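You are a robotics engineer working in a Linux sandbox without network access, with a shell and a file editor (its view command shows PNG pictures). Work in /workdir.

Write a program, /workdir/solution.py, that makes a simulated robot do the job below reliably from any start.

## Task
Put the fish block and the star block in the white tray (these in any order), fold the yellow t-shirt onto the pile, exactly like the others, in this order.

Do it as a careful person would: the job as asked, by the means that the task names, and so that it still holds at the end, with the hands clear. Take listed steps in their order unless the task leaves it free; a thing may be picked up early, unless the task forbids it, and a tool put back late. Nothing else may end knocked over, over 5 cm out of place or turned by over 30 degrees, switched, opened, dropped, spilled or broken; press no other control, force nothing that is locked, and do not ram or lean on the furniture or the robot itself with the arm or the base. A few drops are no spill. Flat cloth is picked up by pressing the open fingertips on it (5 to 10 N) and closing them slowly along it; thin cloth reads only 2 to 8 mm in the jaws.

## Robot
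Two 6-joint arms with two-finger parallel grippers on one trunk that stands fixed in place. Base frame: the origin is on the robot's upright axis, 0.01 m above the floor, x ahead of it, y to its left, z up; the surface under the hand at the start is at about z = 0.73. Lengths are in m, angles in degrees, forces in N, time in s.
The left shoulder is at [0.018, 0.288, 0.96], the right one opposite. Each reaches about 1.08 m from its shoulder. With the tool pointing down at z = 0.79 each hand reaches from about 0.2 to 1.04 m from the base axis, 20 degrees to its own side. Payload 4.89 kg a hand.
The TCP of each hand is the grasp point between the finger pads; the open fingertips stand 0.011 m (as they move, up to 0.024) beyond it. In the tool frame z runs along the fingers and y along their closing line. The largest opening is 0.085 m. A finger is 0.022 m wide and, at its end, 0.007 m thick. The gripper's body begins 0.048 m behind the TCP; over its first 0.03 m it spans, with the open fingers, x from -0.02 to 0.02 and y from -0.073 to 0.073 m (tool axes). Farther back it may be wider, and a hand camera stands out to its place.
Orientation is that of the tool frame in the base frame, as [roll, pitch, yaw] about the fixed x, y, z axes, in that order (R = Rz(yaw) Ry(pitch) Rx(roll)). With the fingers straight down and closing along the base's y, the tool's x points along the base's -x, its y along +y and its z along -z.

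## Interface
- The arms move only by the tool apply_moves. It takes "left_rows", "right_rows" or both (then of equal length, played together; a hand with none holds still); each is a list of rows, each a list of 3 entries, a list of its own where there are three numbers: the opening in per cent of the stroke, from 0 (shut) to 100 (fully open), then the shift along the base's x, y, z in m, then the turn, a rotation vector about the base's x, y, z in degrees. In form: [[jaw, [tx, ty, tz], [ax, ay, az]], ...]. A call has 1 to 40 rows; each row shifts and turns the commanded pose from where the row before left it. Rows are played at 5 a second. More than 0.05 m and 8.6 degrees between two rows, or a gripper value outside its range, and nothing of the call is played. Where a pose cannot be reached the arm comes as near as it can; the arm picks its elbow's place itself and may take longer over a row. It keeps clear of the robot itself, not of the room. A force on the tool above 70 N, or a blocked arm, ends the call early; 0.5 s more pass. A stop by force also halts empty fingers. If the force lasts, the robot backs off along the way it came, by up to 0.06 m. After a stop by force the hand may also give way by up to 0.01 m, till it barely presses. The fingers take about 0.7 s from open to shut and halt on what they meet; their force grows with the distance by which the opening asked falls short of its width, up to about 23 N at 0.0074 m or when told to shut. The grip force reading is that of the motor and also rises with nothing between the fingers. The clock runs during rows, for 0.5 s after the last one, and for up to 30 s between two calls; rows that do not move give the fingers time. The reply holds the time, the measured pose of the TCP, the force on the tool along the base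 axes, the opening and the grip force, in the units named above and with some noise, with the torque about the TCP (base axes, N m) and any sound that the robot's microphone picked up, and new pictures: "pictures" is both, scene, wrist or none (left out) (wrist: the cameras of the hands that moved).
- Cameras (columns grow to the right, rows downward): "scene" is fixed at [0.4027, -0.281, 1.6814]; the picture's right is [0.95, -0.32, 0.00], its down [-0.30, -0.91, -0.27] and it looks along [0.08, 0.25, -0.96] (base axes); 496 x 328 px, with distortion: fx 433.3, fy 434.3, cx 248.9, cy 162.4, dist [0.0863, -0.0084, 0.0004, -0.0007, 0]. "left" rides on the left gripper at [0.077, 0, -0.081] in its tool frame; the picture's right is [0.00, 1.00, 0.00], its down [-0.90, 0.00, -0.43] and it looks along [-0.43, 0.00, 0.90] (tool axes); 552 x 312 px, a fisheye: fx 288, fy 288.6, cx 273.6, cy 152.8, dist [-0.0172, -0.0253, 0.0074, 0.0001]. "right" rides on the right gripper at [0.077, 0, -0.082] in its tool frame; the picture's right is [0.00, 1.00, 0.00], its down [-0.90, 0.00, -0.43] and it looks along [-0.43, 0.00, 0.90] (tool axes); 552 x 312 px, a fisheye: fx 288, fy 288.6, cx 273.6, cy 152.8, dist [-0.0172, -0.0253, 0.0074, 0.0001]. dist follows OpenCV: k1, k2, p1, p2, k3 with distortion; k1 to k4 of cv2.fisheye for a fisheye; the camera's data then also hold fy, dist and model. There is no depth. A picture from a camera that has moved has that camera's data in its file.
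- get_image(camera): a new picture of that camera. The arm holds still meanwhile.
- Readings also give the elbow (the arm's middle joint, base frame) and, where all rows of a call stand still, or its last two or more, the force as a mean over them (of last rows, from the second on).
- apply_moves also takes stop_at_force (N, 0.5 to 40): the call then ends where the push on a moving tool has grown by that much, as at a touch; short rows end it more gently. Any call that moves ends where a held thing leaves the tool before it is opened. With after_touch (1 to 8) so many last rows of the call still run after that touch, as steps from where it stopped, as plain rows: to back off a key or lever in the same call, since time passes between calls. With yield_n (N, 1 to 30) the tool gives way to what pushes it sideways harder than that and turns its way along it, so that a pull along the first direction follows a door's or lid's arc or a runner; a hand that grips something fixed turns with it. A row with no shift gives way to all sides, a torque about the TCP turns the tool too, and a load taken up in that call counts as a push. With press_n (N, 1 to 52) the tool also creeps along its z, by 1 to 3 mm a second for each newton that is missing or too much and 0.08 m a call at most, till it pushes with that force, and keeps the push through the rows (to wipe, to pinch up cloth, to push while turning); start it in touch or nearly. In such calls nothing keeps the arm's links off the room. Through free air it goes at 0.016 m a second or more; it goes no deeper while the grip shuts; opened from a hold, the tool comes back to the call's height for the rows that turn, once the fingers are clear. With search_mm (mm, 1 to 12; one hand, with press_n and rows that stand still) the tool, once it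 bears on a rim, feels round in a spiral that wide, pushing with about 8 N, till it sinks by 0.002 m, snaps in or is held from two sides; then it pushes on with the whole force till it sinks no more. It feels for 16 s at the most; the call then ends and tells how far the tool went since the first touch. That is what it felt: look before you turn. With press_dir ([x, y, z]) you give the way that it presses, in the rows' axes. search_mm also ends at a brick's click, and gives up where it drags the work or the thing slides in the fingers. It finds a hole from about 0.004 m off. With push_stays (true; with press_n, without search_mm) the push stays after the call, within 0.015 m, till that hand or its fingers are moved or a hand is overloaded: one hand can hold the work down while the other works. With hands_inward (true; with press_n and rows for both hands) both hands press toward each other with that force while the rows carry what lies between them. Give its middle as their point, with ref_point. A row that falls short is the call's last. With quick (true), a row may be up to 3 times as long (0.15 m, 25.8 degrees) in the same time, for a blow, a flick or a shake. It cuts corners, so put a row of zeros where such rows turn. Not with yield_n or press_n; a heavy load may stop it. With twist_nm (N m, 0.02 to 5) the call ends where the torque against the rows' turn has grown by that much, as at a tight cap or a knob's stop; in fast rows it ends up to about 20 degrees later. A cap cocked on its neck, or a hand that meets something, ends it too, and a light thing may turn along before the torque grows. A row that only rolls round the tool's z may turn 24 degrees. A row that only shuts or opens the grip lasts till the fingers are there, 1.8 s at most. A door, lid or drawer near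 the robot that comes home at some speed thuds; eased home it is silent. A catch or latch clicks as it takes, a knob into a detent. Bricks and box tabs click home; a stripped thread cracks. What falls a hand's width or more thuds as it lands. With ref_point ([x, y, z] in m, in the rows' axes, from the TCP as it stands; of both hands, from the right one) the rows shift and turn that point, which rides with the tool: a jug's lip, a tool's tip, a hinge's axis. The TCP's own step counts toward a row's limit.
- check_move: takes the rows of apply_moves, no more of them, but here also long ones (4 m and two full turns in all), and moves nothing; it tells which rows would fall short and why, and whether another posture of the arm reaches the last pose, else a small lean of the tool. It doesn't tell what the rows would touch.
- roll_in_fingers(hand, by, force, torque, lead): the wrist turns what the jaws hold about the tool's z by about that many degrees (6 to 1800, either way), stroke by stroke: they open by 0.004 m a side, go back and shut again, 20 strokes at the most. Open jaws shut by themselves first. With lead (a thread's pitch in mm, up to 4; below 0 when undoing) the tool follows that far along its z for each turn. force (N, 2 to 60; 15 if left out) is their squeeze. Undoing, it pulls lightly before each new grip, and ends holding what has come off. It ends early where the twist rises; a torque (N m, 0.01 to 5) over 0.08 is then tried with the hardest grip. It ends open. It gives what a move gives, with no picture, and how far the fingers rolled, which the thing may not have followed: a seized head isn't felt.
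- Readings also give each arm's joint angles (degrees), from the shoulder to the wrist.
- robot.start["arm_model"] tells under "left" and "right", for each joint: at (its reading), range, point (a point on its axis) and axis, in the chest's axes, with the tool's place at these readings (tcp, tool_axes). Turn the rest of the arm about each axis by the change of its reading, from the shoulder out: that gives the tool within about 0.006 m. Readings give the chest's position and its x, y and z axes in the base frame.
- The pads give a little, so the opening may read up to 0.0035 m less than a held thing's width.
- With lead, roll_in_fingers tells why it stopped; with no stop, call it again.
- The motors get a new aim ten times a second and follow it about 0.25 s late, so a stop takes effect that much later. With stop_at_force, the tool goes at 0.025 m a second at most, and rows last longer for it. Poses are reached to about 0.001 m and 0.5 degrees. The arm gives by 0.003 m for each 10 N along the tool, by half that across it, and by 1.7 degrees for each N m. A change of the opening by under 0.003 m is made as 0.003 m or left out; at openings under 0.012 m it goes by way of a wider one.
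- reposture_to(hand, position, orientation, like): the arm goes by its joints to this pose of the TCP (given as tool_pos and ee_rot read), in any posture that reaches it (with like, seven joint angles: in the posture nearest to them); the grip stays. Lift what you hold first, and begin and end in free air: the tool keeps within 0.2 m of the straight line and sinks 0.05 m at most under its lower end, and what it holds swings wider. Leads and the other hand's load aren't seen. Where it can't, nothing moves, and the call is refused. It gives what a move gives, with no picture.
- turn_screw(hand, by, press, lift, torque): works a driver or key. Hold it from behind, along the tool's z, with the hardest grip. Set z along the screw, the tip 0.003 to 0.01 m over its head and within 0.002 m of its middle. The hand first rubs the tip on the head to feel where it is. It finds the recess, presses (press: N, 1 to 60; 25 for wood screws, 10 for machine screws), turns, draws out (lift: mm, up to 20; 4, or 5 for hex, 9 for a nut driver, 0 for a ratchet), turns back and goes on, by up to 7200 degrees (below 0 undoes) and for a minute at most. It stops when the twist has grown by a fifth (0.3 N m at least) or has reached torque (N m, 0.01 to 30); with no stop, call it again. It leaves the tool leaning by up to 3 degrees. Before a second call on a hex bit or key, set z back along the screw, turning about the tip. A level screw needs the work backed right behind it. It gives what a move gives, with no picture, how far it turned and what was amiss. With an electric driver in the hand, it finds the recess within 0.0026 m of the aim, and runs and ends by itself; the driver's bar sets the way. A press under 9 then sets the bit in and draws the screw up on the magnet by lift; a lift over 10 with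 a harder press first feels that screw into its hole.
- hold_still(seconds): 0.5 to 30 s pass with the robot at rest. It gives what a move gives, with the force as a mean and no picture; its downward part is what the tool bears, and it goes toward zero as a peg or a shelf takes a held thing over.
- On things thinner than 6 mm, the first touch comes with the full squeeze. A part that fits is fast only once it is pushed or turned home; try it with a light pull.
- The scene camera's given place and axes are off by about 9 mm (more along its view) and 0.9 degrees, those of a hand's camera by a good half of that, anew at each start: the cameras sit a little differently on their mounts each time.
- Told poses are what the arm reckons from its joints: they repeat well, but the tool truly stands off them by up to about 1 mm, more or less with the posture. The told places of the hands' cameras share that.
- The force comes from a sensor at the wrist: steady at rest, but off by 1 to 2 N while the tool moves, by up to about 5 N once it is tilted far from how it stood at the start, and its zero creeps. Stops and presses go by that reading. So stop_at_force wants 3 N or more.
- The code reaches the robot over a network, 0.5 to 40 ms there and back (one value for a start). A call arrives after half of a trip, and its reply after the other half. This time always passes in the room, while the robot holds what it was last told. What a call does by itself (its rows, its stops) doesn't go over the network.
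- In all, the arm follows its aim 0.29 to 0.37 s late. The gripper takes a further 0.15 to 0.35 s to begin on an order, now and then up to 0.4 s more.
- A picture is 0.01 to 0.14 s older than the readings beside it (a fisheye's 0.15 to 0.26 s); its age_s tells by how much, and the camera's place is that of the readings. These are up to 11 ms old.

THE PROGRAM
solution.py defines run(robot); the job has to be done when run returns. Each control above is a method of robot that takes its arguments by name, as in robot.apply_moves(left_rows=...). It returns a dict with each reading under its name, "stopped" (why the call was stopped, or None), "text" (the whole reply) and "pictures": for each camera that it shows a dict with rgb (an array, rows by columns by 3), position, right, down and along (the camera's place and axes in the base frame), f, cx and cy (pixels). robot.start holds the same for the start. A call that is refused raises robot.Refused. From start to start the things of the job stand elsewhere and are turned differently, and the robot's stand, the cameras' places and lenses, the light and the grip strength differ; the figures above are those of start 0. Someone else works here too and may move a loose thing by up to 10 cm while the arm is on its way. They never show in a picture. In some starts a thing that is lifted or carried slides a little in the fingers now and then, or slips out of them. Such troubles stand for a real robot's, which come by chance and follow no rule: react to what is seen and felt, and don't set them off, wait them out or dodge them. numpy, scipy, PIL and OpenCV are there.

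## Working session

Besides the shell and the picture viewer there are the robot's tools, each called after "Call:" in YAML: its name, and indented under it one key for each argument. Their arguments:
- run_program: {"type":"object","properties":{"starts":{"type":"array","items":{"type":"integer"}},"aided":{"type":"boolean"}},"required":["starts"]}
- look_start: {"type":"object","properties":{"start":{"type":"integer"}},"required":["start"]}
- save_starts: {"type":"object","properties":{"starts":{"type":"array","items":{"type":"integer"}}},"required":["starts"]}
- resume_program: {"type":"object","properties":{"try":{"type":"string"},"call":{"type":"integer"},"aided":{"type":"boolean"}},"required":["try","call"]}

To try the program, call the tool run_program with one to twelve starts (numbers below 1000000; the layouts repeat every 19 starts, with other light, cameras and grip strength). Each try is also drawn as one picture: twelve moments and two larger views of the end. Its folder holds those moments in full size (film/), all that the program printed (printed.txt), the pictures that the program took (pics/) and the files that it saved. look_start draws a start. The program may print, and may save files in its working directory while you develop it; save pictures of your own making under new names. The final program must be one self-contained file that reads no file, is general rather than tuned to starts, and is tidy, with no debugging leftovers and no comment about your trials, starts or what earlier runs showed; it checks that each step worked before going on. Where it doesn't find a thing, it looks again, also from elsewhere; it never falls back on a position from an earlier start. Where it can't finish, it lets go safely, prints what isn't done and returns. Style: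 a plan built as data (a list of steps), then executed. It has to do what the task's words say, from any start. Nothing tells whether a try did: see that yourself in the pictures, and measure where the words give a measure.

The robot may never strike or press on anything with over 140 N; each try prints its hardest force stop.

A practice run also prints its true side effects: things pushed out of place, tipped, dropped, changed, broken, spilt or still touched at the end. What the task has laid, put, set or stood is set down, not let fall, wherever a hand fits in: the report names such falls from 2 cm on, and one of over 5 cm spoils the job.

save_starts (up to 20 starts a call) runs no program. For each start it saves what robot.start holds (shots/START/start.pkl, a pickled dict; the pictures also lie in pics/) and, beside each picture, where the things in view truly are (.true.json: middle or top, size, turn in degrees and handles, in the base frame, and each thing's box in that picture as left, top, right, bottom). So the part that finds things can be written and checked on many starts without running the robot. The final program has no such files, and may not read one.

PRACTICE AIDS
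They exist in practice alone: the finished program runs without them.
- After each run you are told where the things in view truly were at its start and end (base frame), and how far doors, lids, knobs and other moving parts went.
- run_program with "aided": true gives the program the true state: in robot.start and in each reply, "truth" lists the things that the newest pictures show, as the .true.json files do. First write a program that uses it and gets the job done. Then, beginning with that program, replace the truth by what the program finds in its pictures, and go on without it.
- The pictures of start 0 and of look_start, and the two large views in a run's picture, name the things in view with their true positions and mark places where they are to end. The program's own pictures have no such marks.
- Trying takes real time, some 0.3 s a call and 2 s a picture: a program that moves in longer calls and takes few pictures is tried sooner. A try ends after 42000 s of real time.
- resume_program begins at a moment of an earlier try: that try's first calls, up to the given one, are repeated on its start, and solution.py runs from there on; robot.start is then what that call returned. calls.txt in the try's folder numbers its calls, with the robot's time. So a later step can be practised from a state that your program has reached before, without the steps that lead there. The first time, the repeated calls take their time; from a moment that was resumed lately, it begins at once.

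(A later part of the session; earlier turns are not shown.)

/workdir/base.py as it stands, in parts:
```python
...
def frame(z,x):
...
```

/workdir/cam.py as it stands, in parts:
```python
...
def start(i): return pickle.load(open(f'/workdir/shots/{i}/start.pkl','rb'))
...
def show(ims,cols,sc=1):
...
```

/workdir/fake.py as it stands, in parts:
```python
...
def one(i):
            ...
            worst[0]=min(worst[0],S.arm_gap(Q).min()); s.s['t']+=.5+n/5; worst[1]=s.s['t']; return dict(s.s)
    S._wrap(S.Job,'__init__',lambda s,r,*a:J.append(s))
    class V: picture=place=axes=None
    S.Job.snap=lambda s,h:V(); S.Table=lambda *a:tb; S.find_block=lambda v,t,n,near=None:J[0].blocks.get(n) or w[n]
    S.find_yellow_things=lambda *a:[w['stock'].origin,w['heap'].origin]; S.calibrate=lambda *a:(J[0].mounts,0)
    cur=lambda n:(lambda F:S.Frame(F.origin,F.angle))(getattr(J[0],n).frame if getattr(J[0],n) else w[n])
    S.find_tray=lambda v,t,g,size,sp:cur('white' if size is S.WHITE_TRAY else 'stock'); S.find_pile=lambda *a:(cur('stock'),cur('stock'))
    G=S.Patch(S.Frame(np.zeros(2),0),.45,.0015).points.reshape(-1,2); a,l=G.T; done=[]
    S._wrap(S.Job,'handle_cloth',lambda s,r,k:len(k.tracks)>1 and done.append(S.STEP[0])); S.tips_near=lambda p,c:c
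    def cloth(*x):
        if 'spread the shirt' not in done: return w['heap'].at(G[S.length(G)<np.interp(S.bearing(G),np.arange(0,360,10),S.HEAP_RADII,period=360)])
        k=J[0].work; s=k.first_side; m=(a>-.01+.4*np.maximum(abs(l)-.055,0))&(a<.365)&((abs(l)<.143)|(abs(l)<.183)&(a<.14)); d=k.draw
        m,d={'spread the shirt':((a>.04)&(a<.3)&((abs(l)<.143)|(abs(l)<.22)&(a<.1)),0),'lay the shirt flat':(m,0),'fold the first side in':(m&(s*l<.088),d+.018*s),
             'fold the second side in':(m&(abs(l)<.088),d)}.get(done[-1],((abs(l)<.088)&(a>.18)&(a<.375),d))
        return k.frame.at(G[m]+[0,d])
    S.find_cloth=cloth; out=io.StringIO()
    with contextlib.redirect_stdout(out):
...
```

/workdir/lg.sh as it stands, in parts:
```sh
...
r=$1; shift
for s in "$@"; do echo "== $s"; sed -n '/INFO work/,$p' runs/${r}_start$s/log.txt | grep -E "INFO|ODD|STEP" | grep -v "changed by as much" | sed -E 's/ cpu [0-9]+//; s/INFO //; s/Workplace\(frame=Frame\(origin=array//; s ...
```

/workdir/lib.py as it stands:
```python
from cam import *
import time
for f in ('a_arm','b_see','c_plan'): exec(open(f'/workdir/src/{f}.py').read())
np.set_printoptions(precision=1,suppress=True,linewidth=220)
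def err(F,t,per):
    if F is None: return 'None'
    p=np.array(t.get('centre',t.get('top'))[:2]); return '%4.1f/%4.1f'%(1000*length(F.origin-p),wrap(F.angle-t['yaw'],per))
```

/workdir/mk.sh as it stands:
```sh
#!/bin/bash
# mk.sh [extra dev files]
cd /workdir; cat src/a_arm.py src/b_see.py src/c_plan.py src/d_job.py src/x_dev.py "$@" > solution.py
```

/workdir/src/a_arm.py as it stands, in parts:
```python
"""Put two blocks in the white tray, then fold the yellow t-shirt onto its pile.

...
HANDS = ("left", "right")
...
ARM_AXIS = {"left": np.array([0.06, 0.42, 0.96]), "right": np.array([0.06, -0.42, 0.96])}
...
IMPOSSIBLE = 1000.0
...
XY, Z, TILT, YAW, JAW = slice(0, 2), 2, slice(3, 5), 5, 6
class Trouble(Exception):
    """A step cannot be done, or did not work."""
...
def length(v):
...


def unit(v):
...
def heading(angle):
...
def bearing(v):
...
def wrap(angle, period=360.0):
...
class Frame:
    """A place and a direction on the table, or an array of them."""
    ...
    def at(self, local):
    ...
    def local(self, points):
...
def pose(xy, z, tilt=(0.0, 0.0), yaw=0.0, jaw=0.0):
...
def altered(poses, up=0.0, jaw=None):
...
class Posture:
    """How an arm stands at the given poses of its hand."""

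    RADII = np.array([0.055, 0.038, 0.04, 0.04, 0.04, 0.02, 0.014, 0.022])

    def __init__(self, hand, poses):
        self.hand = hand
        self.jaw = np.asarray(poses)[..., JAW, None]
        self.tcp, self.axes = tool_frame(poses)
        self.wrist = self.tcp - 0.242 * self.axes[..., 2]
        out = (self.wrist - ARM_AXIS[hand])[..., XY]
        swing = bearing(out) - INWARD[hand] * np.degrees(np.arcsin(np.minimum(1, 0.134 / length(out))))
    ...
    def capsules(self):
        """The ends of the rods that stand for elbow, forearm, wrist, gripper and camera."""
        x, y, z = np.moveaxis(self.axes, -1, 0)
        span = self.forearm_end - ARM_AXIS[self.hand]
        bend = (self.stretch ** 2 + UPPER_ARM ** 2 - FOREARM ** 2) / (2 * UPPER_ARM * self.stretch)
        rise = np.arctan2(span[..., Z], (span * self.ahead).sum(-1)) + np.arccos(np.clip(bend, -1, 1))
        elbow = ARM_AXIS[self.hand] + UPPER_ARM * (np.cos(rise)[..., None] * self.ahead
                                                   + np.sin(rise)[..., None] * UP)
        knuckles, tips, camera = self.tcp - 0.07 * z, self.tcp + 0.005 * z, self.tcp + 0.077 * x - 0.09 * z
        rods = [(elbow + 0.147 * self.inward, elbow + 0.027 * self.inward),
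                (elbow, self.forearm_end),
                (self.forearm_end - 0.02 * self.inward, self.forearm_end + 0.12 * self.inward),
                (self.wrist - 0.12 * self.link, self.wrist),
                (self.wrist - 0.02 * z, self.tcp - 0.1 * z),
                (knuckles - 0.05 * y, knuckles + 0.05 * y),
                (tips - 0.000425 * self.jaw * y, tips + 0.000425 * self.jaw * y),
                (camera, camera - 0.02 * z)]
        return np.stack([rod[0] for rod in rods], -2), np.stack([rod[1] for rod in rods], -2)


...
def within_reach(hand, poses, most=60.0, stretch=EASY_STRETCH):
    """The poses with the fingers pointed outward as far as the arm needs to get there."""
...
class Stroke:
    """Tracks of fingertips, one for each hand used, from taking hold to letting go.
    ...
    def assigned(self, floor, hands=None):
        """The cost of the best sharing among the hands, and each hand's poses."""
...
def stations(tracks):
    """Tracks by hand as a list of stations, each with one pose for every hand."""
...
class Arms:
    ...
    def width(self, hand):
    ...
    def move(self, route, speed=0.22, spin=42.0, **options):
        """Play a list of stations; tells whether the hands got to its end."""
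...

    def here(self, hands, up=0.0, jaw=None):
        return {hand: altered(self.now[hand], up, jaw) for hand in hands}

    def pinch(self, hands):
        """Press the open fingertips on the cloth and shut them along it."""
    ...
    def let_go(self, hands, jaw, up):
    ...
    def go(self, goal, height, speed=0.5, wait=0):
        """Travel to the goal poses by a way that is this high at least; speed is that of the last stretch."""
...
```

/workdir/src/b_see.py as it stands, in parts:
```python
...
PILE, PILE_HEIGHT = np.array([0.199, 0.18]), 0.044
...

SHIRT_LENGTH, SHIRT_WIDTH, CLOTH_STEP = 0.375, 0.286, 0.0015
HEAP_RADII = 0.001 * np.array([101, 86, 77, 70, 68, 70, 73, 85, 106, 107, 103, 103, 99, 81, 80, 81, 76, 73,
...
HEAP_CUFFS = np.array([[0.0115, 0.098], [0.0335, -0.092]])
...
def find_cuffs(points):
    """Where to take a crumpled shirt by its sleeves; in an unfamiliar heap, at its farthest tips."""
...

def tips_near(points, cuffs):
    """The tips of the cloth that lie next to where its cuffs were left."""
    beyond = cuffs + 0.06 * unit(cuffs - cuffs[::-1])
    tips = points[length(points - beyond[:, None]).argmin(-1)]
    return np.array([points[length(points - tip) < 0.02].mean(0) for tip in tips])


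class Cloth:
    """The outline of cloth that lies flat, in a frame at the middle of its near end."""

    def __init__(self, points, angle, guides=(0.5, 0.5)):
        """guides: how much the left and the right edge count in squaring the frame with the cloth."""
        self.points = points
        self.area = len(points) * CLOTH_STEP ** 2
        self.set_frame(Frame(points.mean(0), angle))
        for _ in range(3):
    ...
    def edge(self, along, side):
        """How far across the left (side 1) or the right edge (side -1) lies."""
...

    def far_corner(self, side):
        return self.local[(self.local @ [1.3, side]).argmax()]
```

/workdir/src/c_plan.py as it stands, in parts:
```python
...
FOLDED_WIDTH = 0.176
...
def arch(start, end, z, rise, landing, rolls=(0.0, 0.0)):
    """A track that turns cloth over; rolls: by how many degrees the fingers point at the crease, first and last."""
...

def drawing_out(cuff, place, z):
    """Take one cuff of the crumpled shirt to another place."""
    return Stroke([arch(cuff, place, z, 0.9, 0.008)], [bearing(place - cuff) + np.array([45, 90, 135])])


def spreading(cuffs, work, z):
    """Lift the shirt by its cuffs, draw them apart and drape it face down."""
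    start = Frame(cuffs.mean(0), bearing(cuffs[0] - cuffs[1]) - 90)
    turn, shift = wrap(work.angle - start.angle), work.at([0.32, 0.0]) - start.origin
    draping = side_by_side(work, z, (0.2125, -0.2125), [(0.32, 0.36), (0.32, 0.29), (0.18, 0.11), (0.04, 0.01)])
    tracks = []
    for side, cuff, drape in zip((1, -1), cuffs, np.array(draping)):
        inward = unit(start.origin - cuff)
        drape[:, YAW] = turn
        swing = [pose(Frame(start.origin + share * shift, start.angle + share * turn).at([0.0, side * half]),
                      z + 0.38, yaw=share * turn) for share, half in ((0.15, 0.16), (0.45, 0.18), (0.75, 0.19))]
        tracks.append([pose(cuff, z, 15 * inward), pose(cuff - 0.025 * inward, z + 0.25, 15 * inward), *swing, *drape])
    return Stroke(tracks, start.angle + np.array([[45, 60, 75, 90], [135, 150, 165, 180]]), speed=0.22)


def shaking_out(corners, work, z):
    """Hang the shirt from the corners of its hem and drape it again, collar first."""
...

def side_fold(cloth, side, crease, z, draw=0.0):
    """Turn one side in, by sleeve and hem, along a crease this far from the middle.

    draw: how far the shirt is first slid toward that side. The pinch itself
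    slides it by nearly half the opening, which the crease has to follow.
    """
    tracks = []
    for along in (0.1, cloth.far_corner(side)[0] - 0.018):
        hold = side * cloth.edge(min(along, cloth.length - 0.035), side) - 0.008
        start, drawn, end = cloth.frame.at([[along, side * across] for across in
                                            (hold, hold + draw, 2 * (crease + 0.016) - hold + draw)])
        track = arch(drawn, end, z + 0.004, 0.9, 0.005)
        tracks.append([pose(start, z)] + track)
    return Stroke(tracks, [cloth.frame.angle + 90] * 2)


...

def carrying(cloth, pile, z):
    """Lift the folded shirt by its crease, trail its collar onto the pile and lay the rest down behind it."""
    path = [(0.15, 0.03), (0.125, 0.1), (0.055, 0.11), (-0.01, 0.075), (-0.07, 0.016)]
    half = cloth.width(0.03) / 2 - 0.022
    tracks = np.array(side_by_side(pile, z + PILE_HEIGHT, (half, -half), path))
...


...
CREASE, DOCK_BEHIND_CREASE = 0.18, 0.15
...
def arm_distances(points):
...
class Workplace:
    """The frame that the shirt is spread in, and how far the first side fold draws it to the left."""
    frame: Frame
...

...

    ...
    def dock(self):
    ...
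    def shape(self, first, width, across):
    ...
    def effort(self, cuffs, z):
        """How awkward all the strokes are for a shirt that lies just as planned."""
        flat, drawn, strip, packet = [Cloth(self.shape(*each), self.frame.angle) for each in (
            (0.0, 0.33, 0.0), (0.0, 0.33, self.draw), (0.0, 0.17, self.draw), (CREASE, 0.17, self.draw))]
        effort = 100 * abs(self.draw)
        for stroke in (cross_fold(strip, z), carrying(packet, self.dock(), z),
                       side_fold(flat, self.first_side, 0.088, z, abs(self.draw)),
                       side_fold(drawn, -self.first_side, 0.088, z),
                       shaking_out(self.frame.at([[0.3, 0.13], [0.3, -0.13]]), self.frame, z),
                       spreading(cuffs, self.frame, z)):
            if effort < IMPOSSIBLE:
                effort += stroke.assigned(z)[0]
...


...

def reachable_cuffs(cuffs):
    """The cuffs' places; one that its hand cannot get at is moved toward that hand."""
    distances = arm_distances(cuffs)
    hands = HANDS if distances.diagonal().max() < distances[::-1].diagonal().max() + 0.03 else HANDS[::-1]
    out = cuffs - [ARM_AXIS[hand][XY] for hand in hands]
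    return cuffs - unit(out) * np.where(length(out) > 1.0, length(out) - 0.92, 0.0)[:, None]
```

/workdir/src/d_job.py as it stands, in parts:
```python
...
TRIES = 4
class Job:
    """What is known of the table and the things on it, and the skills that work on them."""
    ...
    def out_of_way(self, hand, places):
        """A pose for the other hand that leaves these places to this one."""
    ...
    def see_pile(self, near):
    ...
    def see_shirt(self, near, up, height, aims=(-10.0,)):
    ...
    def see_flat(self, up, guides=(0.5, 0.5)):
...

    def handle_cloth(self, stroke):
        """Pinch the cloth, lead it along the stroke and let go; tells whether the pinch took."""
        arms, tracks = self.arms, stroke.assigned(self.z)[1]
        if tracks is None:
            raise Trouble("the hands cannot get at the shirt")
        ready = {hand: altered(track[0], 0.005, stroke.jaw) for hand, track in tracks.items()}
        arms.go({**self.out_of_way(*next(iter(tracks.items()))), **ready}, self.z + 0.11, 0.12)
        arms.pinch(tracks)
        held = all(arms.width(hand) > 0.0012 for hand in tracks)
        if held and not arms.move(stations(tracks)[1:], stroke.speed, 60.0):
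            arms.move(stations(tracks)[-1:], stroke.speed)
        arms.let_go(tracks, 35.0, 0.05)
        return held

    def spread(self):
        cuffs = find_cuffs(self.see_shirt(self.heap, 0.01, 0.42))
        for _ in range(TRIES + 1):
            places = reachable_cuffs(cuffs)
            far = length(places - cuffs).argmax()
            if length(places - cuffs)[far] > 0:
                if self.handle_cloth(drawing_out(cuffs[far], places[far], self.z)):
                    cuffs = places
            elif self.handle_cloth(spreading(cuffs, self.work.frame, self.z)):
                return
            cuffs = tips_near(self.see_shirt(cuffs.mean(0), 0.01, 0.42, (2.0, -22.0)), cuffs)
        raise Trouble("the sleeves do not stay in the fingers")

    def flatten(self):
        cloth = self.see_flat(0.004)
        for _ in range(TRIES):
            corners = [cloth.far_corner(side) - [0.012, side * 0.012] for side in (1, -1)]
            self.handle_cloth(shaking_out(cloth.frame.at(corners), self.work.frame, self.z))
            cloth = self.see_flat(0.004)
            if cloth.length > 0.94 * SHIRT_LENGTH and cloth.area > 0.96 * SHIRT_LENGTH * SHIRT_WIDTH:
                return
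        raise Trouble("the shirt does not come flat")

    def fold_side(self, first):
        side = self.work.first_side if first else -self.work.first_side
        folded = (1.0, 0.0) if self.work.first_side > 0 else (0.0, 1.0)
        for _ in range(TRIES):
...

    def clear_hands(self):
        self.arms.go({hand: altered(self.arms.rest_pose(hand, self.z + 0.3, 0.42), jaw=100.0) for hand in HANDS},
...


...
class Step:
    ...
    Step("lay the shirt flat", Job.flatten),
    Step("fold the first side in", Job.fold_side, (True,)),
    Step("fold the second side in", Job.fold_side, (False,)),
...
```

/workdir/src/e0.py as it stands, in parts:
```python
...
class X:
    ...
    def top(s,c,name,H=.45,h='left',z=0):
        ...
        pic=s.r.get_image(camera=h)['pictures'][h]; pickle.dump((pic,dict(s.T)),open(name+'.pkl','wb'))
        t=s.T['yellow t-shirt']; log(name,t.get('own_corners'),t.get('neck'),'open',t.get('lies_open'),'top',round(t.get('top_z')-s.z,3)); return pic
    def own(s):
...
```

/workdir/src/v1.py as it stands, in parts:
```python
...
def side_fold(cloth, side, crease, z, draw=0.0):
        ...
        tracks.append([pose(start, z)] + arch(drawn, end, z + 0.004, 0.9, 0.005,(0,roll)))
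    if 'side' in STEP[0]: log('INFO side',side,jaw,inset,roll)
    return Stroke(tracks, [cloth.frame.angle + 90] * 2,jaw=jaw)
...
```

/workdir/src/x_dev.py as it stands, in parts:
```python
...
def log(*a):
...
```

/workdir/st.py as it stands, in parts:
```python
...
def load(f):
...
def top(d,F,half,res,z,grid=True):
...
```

View /workdir/view/z.png

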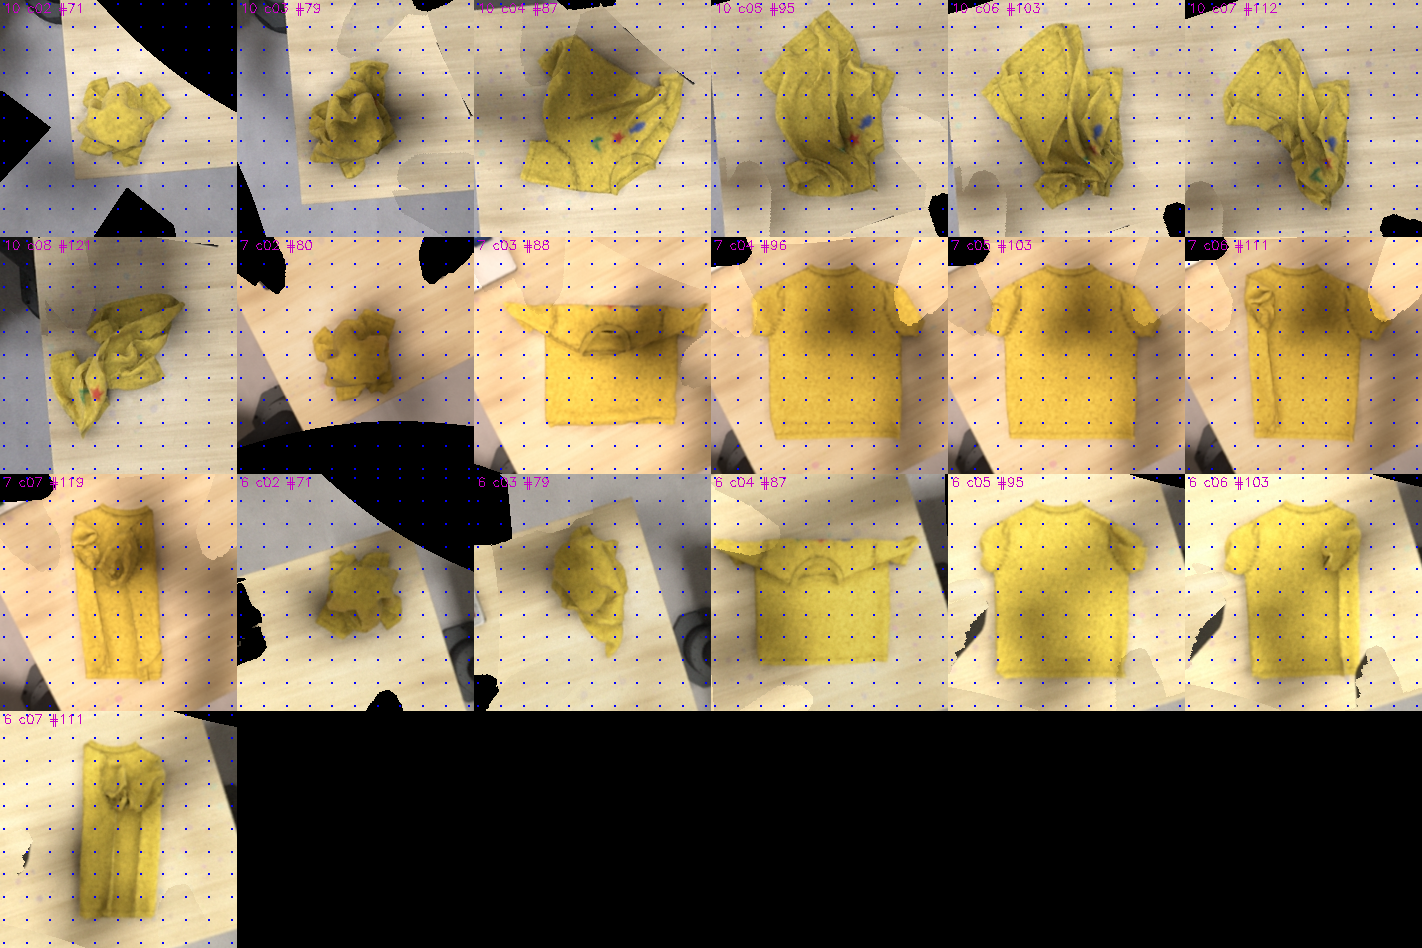

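```bash
cd /workdir && cat > t8.py <<'E'
from st import *
np.set_printoptions(precision=0)
ims=[]
for s in (10,6,22):
  for c in (2,3):
    d=load(f'runs/025_start{s}/c0{c}.pkl'); P=d['points'].astype(float); F=Frame(P.mean(0),0.); im,p=top(d,F,.18,.0017,d['z']+.01)
    px=lambda q:tuple(int(x) for x in (F.local(q)/.0017+len(im)//2)[::-1])
    oc=np.array(d['T']['yellow t-shirt']['own_corners'])[:,:2]
    for k,q in enumerate(oc): cv2.putText(im,str(k),px(q),0,.4,(255,0,0),1); cv2.circle(im,px(q),2,(255,0,0),-1)
    if c==2: cuffs=find_cuffs(P); pl=reachable_cuffs(cuffs); far=length(pl-cuffs).argmax()
    else: cuffs=tips_near(P,np.array([pl[far],P.mean(0)+.1*unit(P.mean(0)-pl[far])]))
    for q in cuffs: cv2.circle(im,px(q),4,(0,0,0),1)
    ims.append(im)
show(ims,6)
E
python t8.py; cat > cr.py <<'E'
# cr.py RUNS: creases' distance from the true neck after the second side fold (mm)
from st import *
np.set_printoptions(precision=0)
for r in sys.argv[1:]:
  for dd in sorted(glob.glob(f'runs/{r}_start*'),key=lambda f:int(f.split('start')[1])):
    D=[pickle.load(open(f,'rb')) for f in sorted(glob.glob(dd+'/c*.pkl'))]; L=[l.split()[2:] for l in open(dd+'/log.txt') if 'INFO side' in l]
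    a=[d for d in D if 'first side' in d['step']]; b=[d for d in D if 'second side' in d['step']]
    if not b: continue
    s=1 if a[-1]['work'][2]>0 else -1; o=[dd[5:],'draw %.2f'%abs(a[-1]['work'][2])]
    C=Cloth(b[-1]['points'].astype(float),b[-1]['work'][1]); n=C.frame.local(b[-1]['T']['yellow t-shirt']['neck'][:2])[1]
    for k in (s,-s): o+=[1000*np.array([k*(C.edge(x,k)-n) for x in (.035,.07,.1,.2,.3,C.length-.012)])]
    print(*o,'neck %.0f'%(1000*n*s),*(L[0][1:]+['|']+L[-1][1:] if L else []))
E
python cr.py 024 025
```

```text
024_start0 draw 0.04 [74. 76. 76. 79. 86. 81.] [ 91.  90.  89.  91. 100. 104.] neck 6
024_start1 draw 0.08 [91. 92. 90. 91. 90. 90.] [87. 86. 84. 81. 85. 89.] neck -3
024_start2 draw 0.00 [85. 86. 85. 89. 88. 91.] [87. 87. 85. 83. 90. 93.] neck 0
024_start5 draw 0.00 [190. 205. 182. 215. 227.  58.] [-89. -35.  -1.  25.   4.  -2.] neck -102
024_start8 draw 0.00 [78. 80. 80. 82. 81. 82.] [ 89.  87.  87.  88.  88. 105.] neck 4
024_start13 draw 0.00 [85. 86. 86. 87. 88. 87.] [80. 81. 80. 79. 83. 82.] neck -3
025_start4 draw 0.08 [94. 99. 98. 98. 97. 95.] [72. 73. 73. 75. 74. 65.] neck -12 30 0.0 0 | 45 0.008 30
025_start6 draw 0.04 [108. 117. 114. 113. 111. 107.] [63. 63. 62. 59. 58. 55.] neck -26 30 0.0 0 | 45 0.008 30
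025_start7 draw 0.04 [113. 121. 118. 118. 115. 112.] [62. 62. 62. 61. 54. 54.] neck -29 30 0.004 30 | 30 0.0 30
025_start9 draw 0.08 [85. 93. 96. 96. 93. 90.] [78. 79. 77. 76. 74. 73.] neck -9 30 0.0 30 | 30 0.004 30
025_start11 draw 0.08 [ 99. 105. 104. 105. 104. 105.] [70. 70. 70. 70. 72. 66.] neck -17 30 0.004 30 | 30 0.0 30
025_start12 draw 0.04 [100. 106. 106. 108. 108.  94.] [57. 63. 64. 65. 65. 60.] neck -21 30 0.0 0 | 45 0.008 30
025_start15 draw 0.00 [89. 91. 91. 92. 92. 89.] [85. 85. 84. 83. 85. 81.] neck -4 30 0.004 30 | 30 0.0 30
025_start17 draw 0.00 [79. 84. 81. 82. 81. 79.] [96. 99. 98. 96. 95. 89.] neck 7 30 0.0 30 | 30 0.004 30
025_start22 draw 0.04 [103. 105. 104. 105. 108. 109.] [70. 70. 70. 69. 74. 75.] neck -18 30 0.0 0 | 45 0.008 30
```

View /workdir/view/z.png

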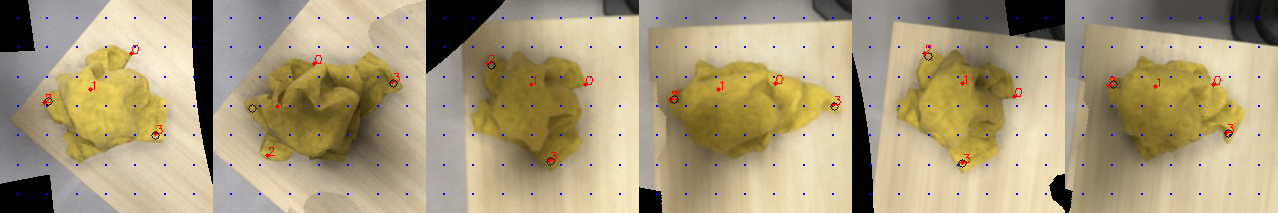

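```bash
cd /workdir && cat > ed.py <<'E'
A,B,C,D=['/workdir/src/%s.py'%x for x in('a_arm','b_see','c_plan','d_job')]
def sub(f,a,b):
    s=open(f).read(); assert s.count(a)==1,(f,s.count(a),a); open(f,'w').write(s.replace(a,b))
def span(f,a,b,new):
    s=open(f).read(); i=s.index(a); j=s.index(b,i+1); open(f,'w').write(s[:i]+new+s[j:])
E
python - <<'E'
from ed import *
sub(A,'RADII = np.array([0.055, 0.038,','RADII = np.array([0.055, 0.04,')
sub(A,'elbow + 0.027 * self.inward)','elbow - 0.003 * self.inward)')
span(B,'def tips_near','class Cloth','''def tips_toward(points, directions):
    """The cloth's tips that lie about in these directions from its middle."""
    out = points - points.mean(0)
    tips = points[(length(out) * (abs(wrap(bearing(out) - directions[:, None])) < 33)).argmax(-1)]
    return np.array([points[length(points - tip) < 0.02].mean(0) for tip in tips])


''')
span(C,'def drawing_out','def spreading','''def drawing_out(cuff, place, z):
    """Draw one cuff of the crumpled shirt to another place."""
    return Stroke([arch(cuff, place, z, 0.5, 0.008)], [bearing(place - cuff) + np.array([45, 90, 135])])


''')
span(C,'def side_fold','def carrying','''def side_holds(cloth, side):
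    """Where to take the left (side 1) or the right edge (side -1): at the sleeve and at the hem."""
    return np.array([[along, cloth.edge(min(along, cloth.length - 0.03), side) - side * 0.004]
                     for along in (0.095, cloth.far_corner(side)[0] - 0.017)])


def drawing_aside(cloth, way, z):
    """Slide the flat shirt this far to the left."""
    tracks = [[pose(cloth.frame.at(hold), z), pose(cloth.frame.at(hold + [0.0, way]), z + 0.006)]
              for hold in side_holds(cloth, np.sign(way))]
    return Stroke(tracks, [cloth.frame.angle + 90] * 2, speed=0.08)


def side_fold(cloth, side, crease, z, jaw=36.0):
    """Turn one side in along a crease this far from the frame's middle, the hem a little deeper.

    The pinch slides the shirt outward by half the opening, which the crease has to follow.
    """
    tracks = []
    for (along, across), taper in zip(side_holds(cloth, side), (0.0, 0.004)):
        end = 2 * side * (crease + 0.00036 * jaw - taper) - across
        tracks.append(arch(*cloth.frame.at([[along, across], [along, end]]), z + 0.002, 0.9, 0.007, (0.0, 32.0)))
    return Stroke(tracks, [cloth.frame.angle + 90] * 2, jaw=jaw)


def cross_fold(cloth, z, inset=0.019):
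    """Bring the shoulders over onto the hem."""
    tracks = []
    for side in (1, -1):
        ends = [[inset, cloth.edge(0.05, side) - side * 0.02],
                [cloth.length - inset, side * (cloth.width(0.05) / 2 - 0.017)]]
        tracks.append(arch(*cloth.frame.at(ends), z + 0.004, 0.75, 0.012, (25.0, 25.0)))
    return Stroke(tracks, [cloth.frame.angle + 90] * 2, speed=0.2)


''')
sub(C,'and how far the first side fold draws it to the left','and how far it is then drawn to the left')
span(C,'        flat, drawn, strip, packet','            if effort < IMPOSSIBLE','''        flat, drawn, strip, packet = [Cloth(self.shape(*each), self.frame.angle) for each in (
            (0.0, 0.33, 0.0), (0.0, 0.33, self.draw), (0.0, 0.17, self.draw), (CREASE, 0.17, self.draw))]
        strokes = [cross_fold(strip, z), carrying(packet, self.dock(), z),
                   side_fold(drawn, 1, FOLDED_WIDTH / 2, z), side_fold(drawn, -1, FOLDED_WIDTH / 2, z),
                   shaking_out(self.frame.at([[0.3, 0.13], [0.3, -0.13]]), self.frame, z),
                   spreading(cuffs, self.frame, z)]
        effort = 5.0 if self.draw else 0.0
        for stroke in strokes + ([drawing_aside(flat, self.draw, z)] if self.draw else []):
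''')
span(C,'def reachable_cuffs','    return cuffs - unit(out)','''def reachable_cuffs(cuffs):
    """The cuffs' places; one that its hand cannot get at is drawn out toward that hand."""
    distances = arm_distances(cuffs)
    hands = HANDS if distances.diagonal().max() < distances[::-1].diagonal().max() + 0.03 else HANDS[::-1]
    inward = [ARM_AXIS[hand][XY] for hand in hands] - cuffs
    sleeves = bearing(cuffs - cuffs[::-1])
    ways = heading(sleeves + np.clip(wrap(bearing(inward) - sleeves), -45, 45))
    gains = np.maximum((ways * unit(inward)).sum(-1), 0.5)
''')
sub(C,'    return cuffs - unit(out) * np.where(length(out) > 1.0, length(out) - 0.92, 0.0)[:, None]','    return cuffs + ways * np.where(length(inward) > 1.01, (length(inward) - 0.975) / gains, 0.0)[:, None]')
span(D,'    def handle_cloth','    def clear_hands','''    def handle_cloth(self, stroke):
        """Pinch the cloth, lead it along the stroke and let go; tells whether it stayed in the fingers."""
        arms, tracks = self.arms, stroke.assigned(self.z)[1]
        if tracks is None:
            raise Trouble("the hands cannot get at the shirt")
        ready = {hand: altered(track[0], 0.005, stroke.jaw) for hand, track in tracks.items()}
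        arms.go({**self.out_of_way(*next(iter(tracks.items()))), **ready}, self.z + 0.11, 0.12)
        arms.pinch(tracks)
        held = all(arms.width(hand) > 0.0012 for hand in tracks)
        if held:
            arms.follow(stations(tracks)[1:], stroke.speed)
        arms.let_go(tracks, 35.0, 0.05)
        return held

    def spread(self):
        points = self.see_shirt(self.heap, 0.01, 0.42)
        cuffs = find_cuffs(points)
        for _ in range(TRIES + 1):
            places, directions = reachable_cuffs(cuffs), bearing(cuffs - points.mean(0))
            far = length(places - cuffs).argmax()
            if length(places - cuffs)[far] > 0:
                if not self.handle_cloth(drawing_out(cuffs[far], places[far], self.z)):
                    places = cuffs
            elif self.handle_cloth(spreading(cuffs, self.work.frame, self.z)):
                cloth = self.see_flat(0.004)
                if cloth.shows_hem():
                    return
                points, cuffs = cloth.points, find_cuffs(cloth.points)
                continue
            points = self.see_shirt(places.mean(0), 0.01, 0.42, (2.0, -22.0))
            cuffs = tips_toward(points, directions - directions[far] + bearing(places[far] - points.mean(0)))
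        raise Trouble("the shirt does not open by its sleeves")

    def flatten(self):
        for _ in range(TRIES):
            corners = [self.cloth.far_corner(side) - [0.012, side * 0.012] for side in (1, -1)]
            self.handle_cloth(shaking_out(self.cloth.frame.at(corners), self.work.frame, self.z))
            if self.see_flat(0.004).is_flat():
                return
        raise Trouble("the shirt does not come flat")

    def draw_aside(self):
        for _ in range(TRIES):
            way = self.work.draw - self.work.frame.local(self.cloth.points.mean(0))[1]
            if not self.work.draw or abs(way) < 0.02:
                return
            self.handle_cloth(drawing_aside(self.cloth, way, self.z))
            if not self.see_flat(0.004).is_flat():
                self.flatten()
        raise Trouble("the shirt does not slide")

    def fold_side(self, first):
        """Fold about the shirt's middle; the second side makes up for half of what the first one missed."""
        side = self.work.first_side if first else -self.work.first_side
        folded = (1.0, 0.0) if self.work.first_side > 0 else (0.0, 1.0)
        for jaw in (36.0, 44.0, 52.0, 60.0):
            near, far = [side * self.cloth.body_edge(each) for each in (side, -side)]
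            crease = near - (SHIRT_WIDTH - FOLDED_WIDTH) / 2
            crease = (near + far + FOLDED_WIDTH) / 2 if first else (crease + far + FOLDED_WIDTH) / 2
            held = self.handle_cloth(side_fold(self.cloth, side, crease, self.z, jaw))
            cloth = self.see_flat(0.006, folded if first == held else (0.5, 0.5))
            if held and abs(cloth.body_edge(1) - cloth.body_edge(-1) - (crease - far)) < 0.028:
                return
        raise Trouble("a side of the shirt does not fold in")

    def fold_across(self):
        for inset in (0.019, 0.022, 0.025, 0.028):
            if self.handle_cloth(cross_fold(self.cloth, self.z, inset)):
                self.cloth = Cloth(self.see_shirt(self.cloth.frame.at([0.29, 0.0]), 0.012, 0.36), self.cloth.frame.angle)
                if self.cloth.length < PILE[0] + 0.03:
                    return
            self.see_flat(0.006)
        raise Trouble("the shirt does not fold across")

    def stack(self):
        _, pile = self.see_pile(self.stock.frame.origin)
        for _ in range(TRIES):
            if self.handle_cloth(carrying(self.cloth, pile, self.z)):
                self.cloth = None
                self.see_shirt(pile.origin, PILE_HEIGHT + 0.01, 0.4, (0.0, -20.0))
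                return
        raise Trouble("the folded shirt does not stay in the fingers")

''')
sub(D,'''    Step("fold the first side in"''','''    Step("slide the shirt within easy reach", Job.draw_aside),
    Step("fold the first side in"''')
sub(B,'''    def far_corner(self, side):
        return self.local[(self.local @ [1.3, side]).argmax()]
''','''    def body_edge(self, side):
        return np.median([self.edge(along, side) for along in (0.2, 0.25, 0.3)])

    def far_corner(self, side):
        return self.local[(self.local @ [1.3, side]).argmax()]

    def shows_hem(self):
        along, across = self.far_corner(1) - self.far_corner(-1)
        return abs(along) < 0.07 and abs(across - SHIRT_WIDTH) < 0.06 and self.area > 0.6 * SHIRT_LENGTH * SHIRT_WIDTH

    def is_flat(self):
        return self.length > 0.94 * SHIRT_LENGTH and self.area > 0.96 * SHIRT_LENGTH * SHIRT_WIDTH
''')
sub(B,'0.375, 0.286, 0.0015','0.375, 0.288, 0.0015')
sub(A,'''    def here(self,''','''    def follow(self, route, speed):
        """Play a list of stations; where that is cut short, go on with those beyond the nearest."""
        while route and not self.move(route, speed, 60.0):
            misses = [sum(length(q[:3] - self.now[hand][:3]) for hand, q in station.items()) for station in route]
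            route = route[np.argmin(misses) + 1:]

    def here(self,''')
E
sed -i "s/'fold the first side in':(m&/'slide the shirt within easy reach':(m,d),'fold the first side in':(m\&/; s/S.tips_near=lambda p,c:c/S.tips_toward=lambda p,c:S.reachable_cuffs(S.find_cuffs(p))/" fake.py
./mk.sh; python - <<'E'
from lib import *
for r in (.94,.96,.98,1.0,1.02,1.04,1.06): print(r,length(within_reach('left',pose((.06+r,.42),.74))[TILT]))
W=pickle.load(open('worlds.pkl','rb'))
for i in (6,10,22): c=Frame(*W[i]['heap']).at(HEAP_CUFFS); print(i,1000*(reachable_cuffs(c)-c))
E
time OMP_NUM_THREADS=1 python fake.py; grep -h "INFO work" /tmp/dry_start{?,??}/log.txt | sed -E 's/.*array\(//; s/np.float64//' | tr '\n' ' '
```

```text
0.94 7.9999999999914895
0.96 11.999999999987502
0.98 15.999999999983674
1.0 21.999999999977998
1.02 27.999999999972548
1.04 33.9999999999673
1.06 41.99999999996037
6 [[ 45.5 178.1]
 [  0.    0. ]]
10 [[-45.8  87.3]
 [  0.    0. ]]
22 [[ 56.8 110.6]
 [  0.    0. ]]
0 gap 0.019 t 237 
1 gap 0.009 t 247 
2 gap 0.022 t 252 
3 gap 0.214 t 70 Not done: make room for folding: there is no room on the table where both hands can fold.
4 gap 0.019 t 250 
5 gap 0.017 t 224 
6 gap 0.017 t 237 
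7 gap 0.021 t 239 
8 gap 0.019 t 224 
9 gap 0.019 t 248 
10 gap 0.019 t 245 
11 gap 0.019 t 242 
12 gap 0.017 t 227 
13 gap 0.021 t 223 
14 gap 0.021 t 226 
15 gap 0.018 t 224 
16 gap 0.021 t 230 
17 gap 0.011 t 239 
18 gap 0.019 t 227 
40 gap 0.019 t 248 
48 gap 0.009 t 189 Not done: slide the pile near: a tray is out of reach, or its way is not free.
64 gap 0.013 t 267 
72 gap 0.015 t 250 
22 gap 0.149 t 71 Not done: make room for folding: there is no room on the table where both hands can fold.
29 gap 0.015 t 189 Not done: slide the pile near: a tray is out of reach, or its way is not free.
[ 0.82, -0.16]), angle=(-165.0)), draw=-0.08) [0.58, 0.34]), angle=(-60.0)), draw=-0.08) [ 0.8 , -0.08]), angle=(150.0)), draw=0.0) [0.48, 0.24]), angle=(-30.0)), draw=-0.08) [0.54, 0.16]), angle=(-90.0)), draw=0.0) [0.66, 0.  ]), angle=(-105.0)), draw=0.0) [ 0.84, -0.16]), angle=(-165.0)), draw=-0.08) [0.48, 0.22]), angle=(-45.0)), draw=0.0) [0.54, 0.32]), angle=(-45.0)), draw=-0.08) [0.5 , 0.12]), angle=(-45.0)), draw=0.0) [ 0.82, -0.18]), angle=(-165.0)), draw=-0.08) [0.52, 0.24]), angle=(-60.0)), draw=0.0) [ 0.82, -0.04]), angle=(-165.0)), draw=0.0) [ 0.82, -0.12]), angle=(-165.0)), draw=0.0) [ 0.76, -0.08]), angle=(135.0)), draw=0.0) [ 0.8 , -0.12]), angle=(-165.0)), draw=0.0) [0.56, 0.3 ]), angle=(-60.0)), draw=0.0) [ 0.78, -0.12]), angle=(-165.0)), draw=0.0) [0.76, 0.2 ]), angle=(-90.0)), draw=-0.08) [0.46, 0.26]), angle=(-30.0)), draw=-0.08) [0.76, 0.36]), angle=(-75.0)), draw=-0.08) [0.8 , 0.24]), angle=(165.0)), draw=0.08) [0.5 , 0.28]), angle=(-60.0)), draw=-0.08) 
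real	3m9.781s
user	5m45.136s
sys	0m17.650s
```

```bash
cd /workdir && python - <<'E'
from ed import *
sub(C,'''    return Stroke(tracks, start.angle +''','''    tracks = np.array(tracks)
    tracks[:, 1:5, 0] += np.maximum(0.0, 0.31 - tracks[:, 1:5, 0].min(0))
    return Stroke(tracks, start.angle +''')
E
./mk.sh; OMP_NUM_THREADS=1 python fake.py 22 5
```

```text
22 gap 0.019 t 254 
5 gap 0.017 t 224 
```

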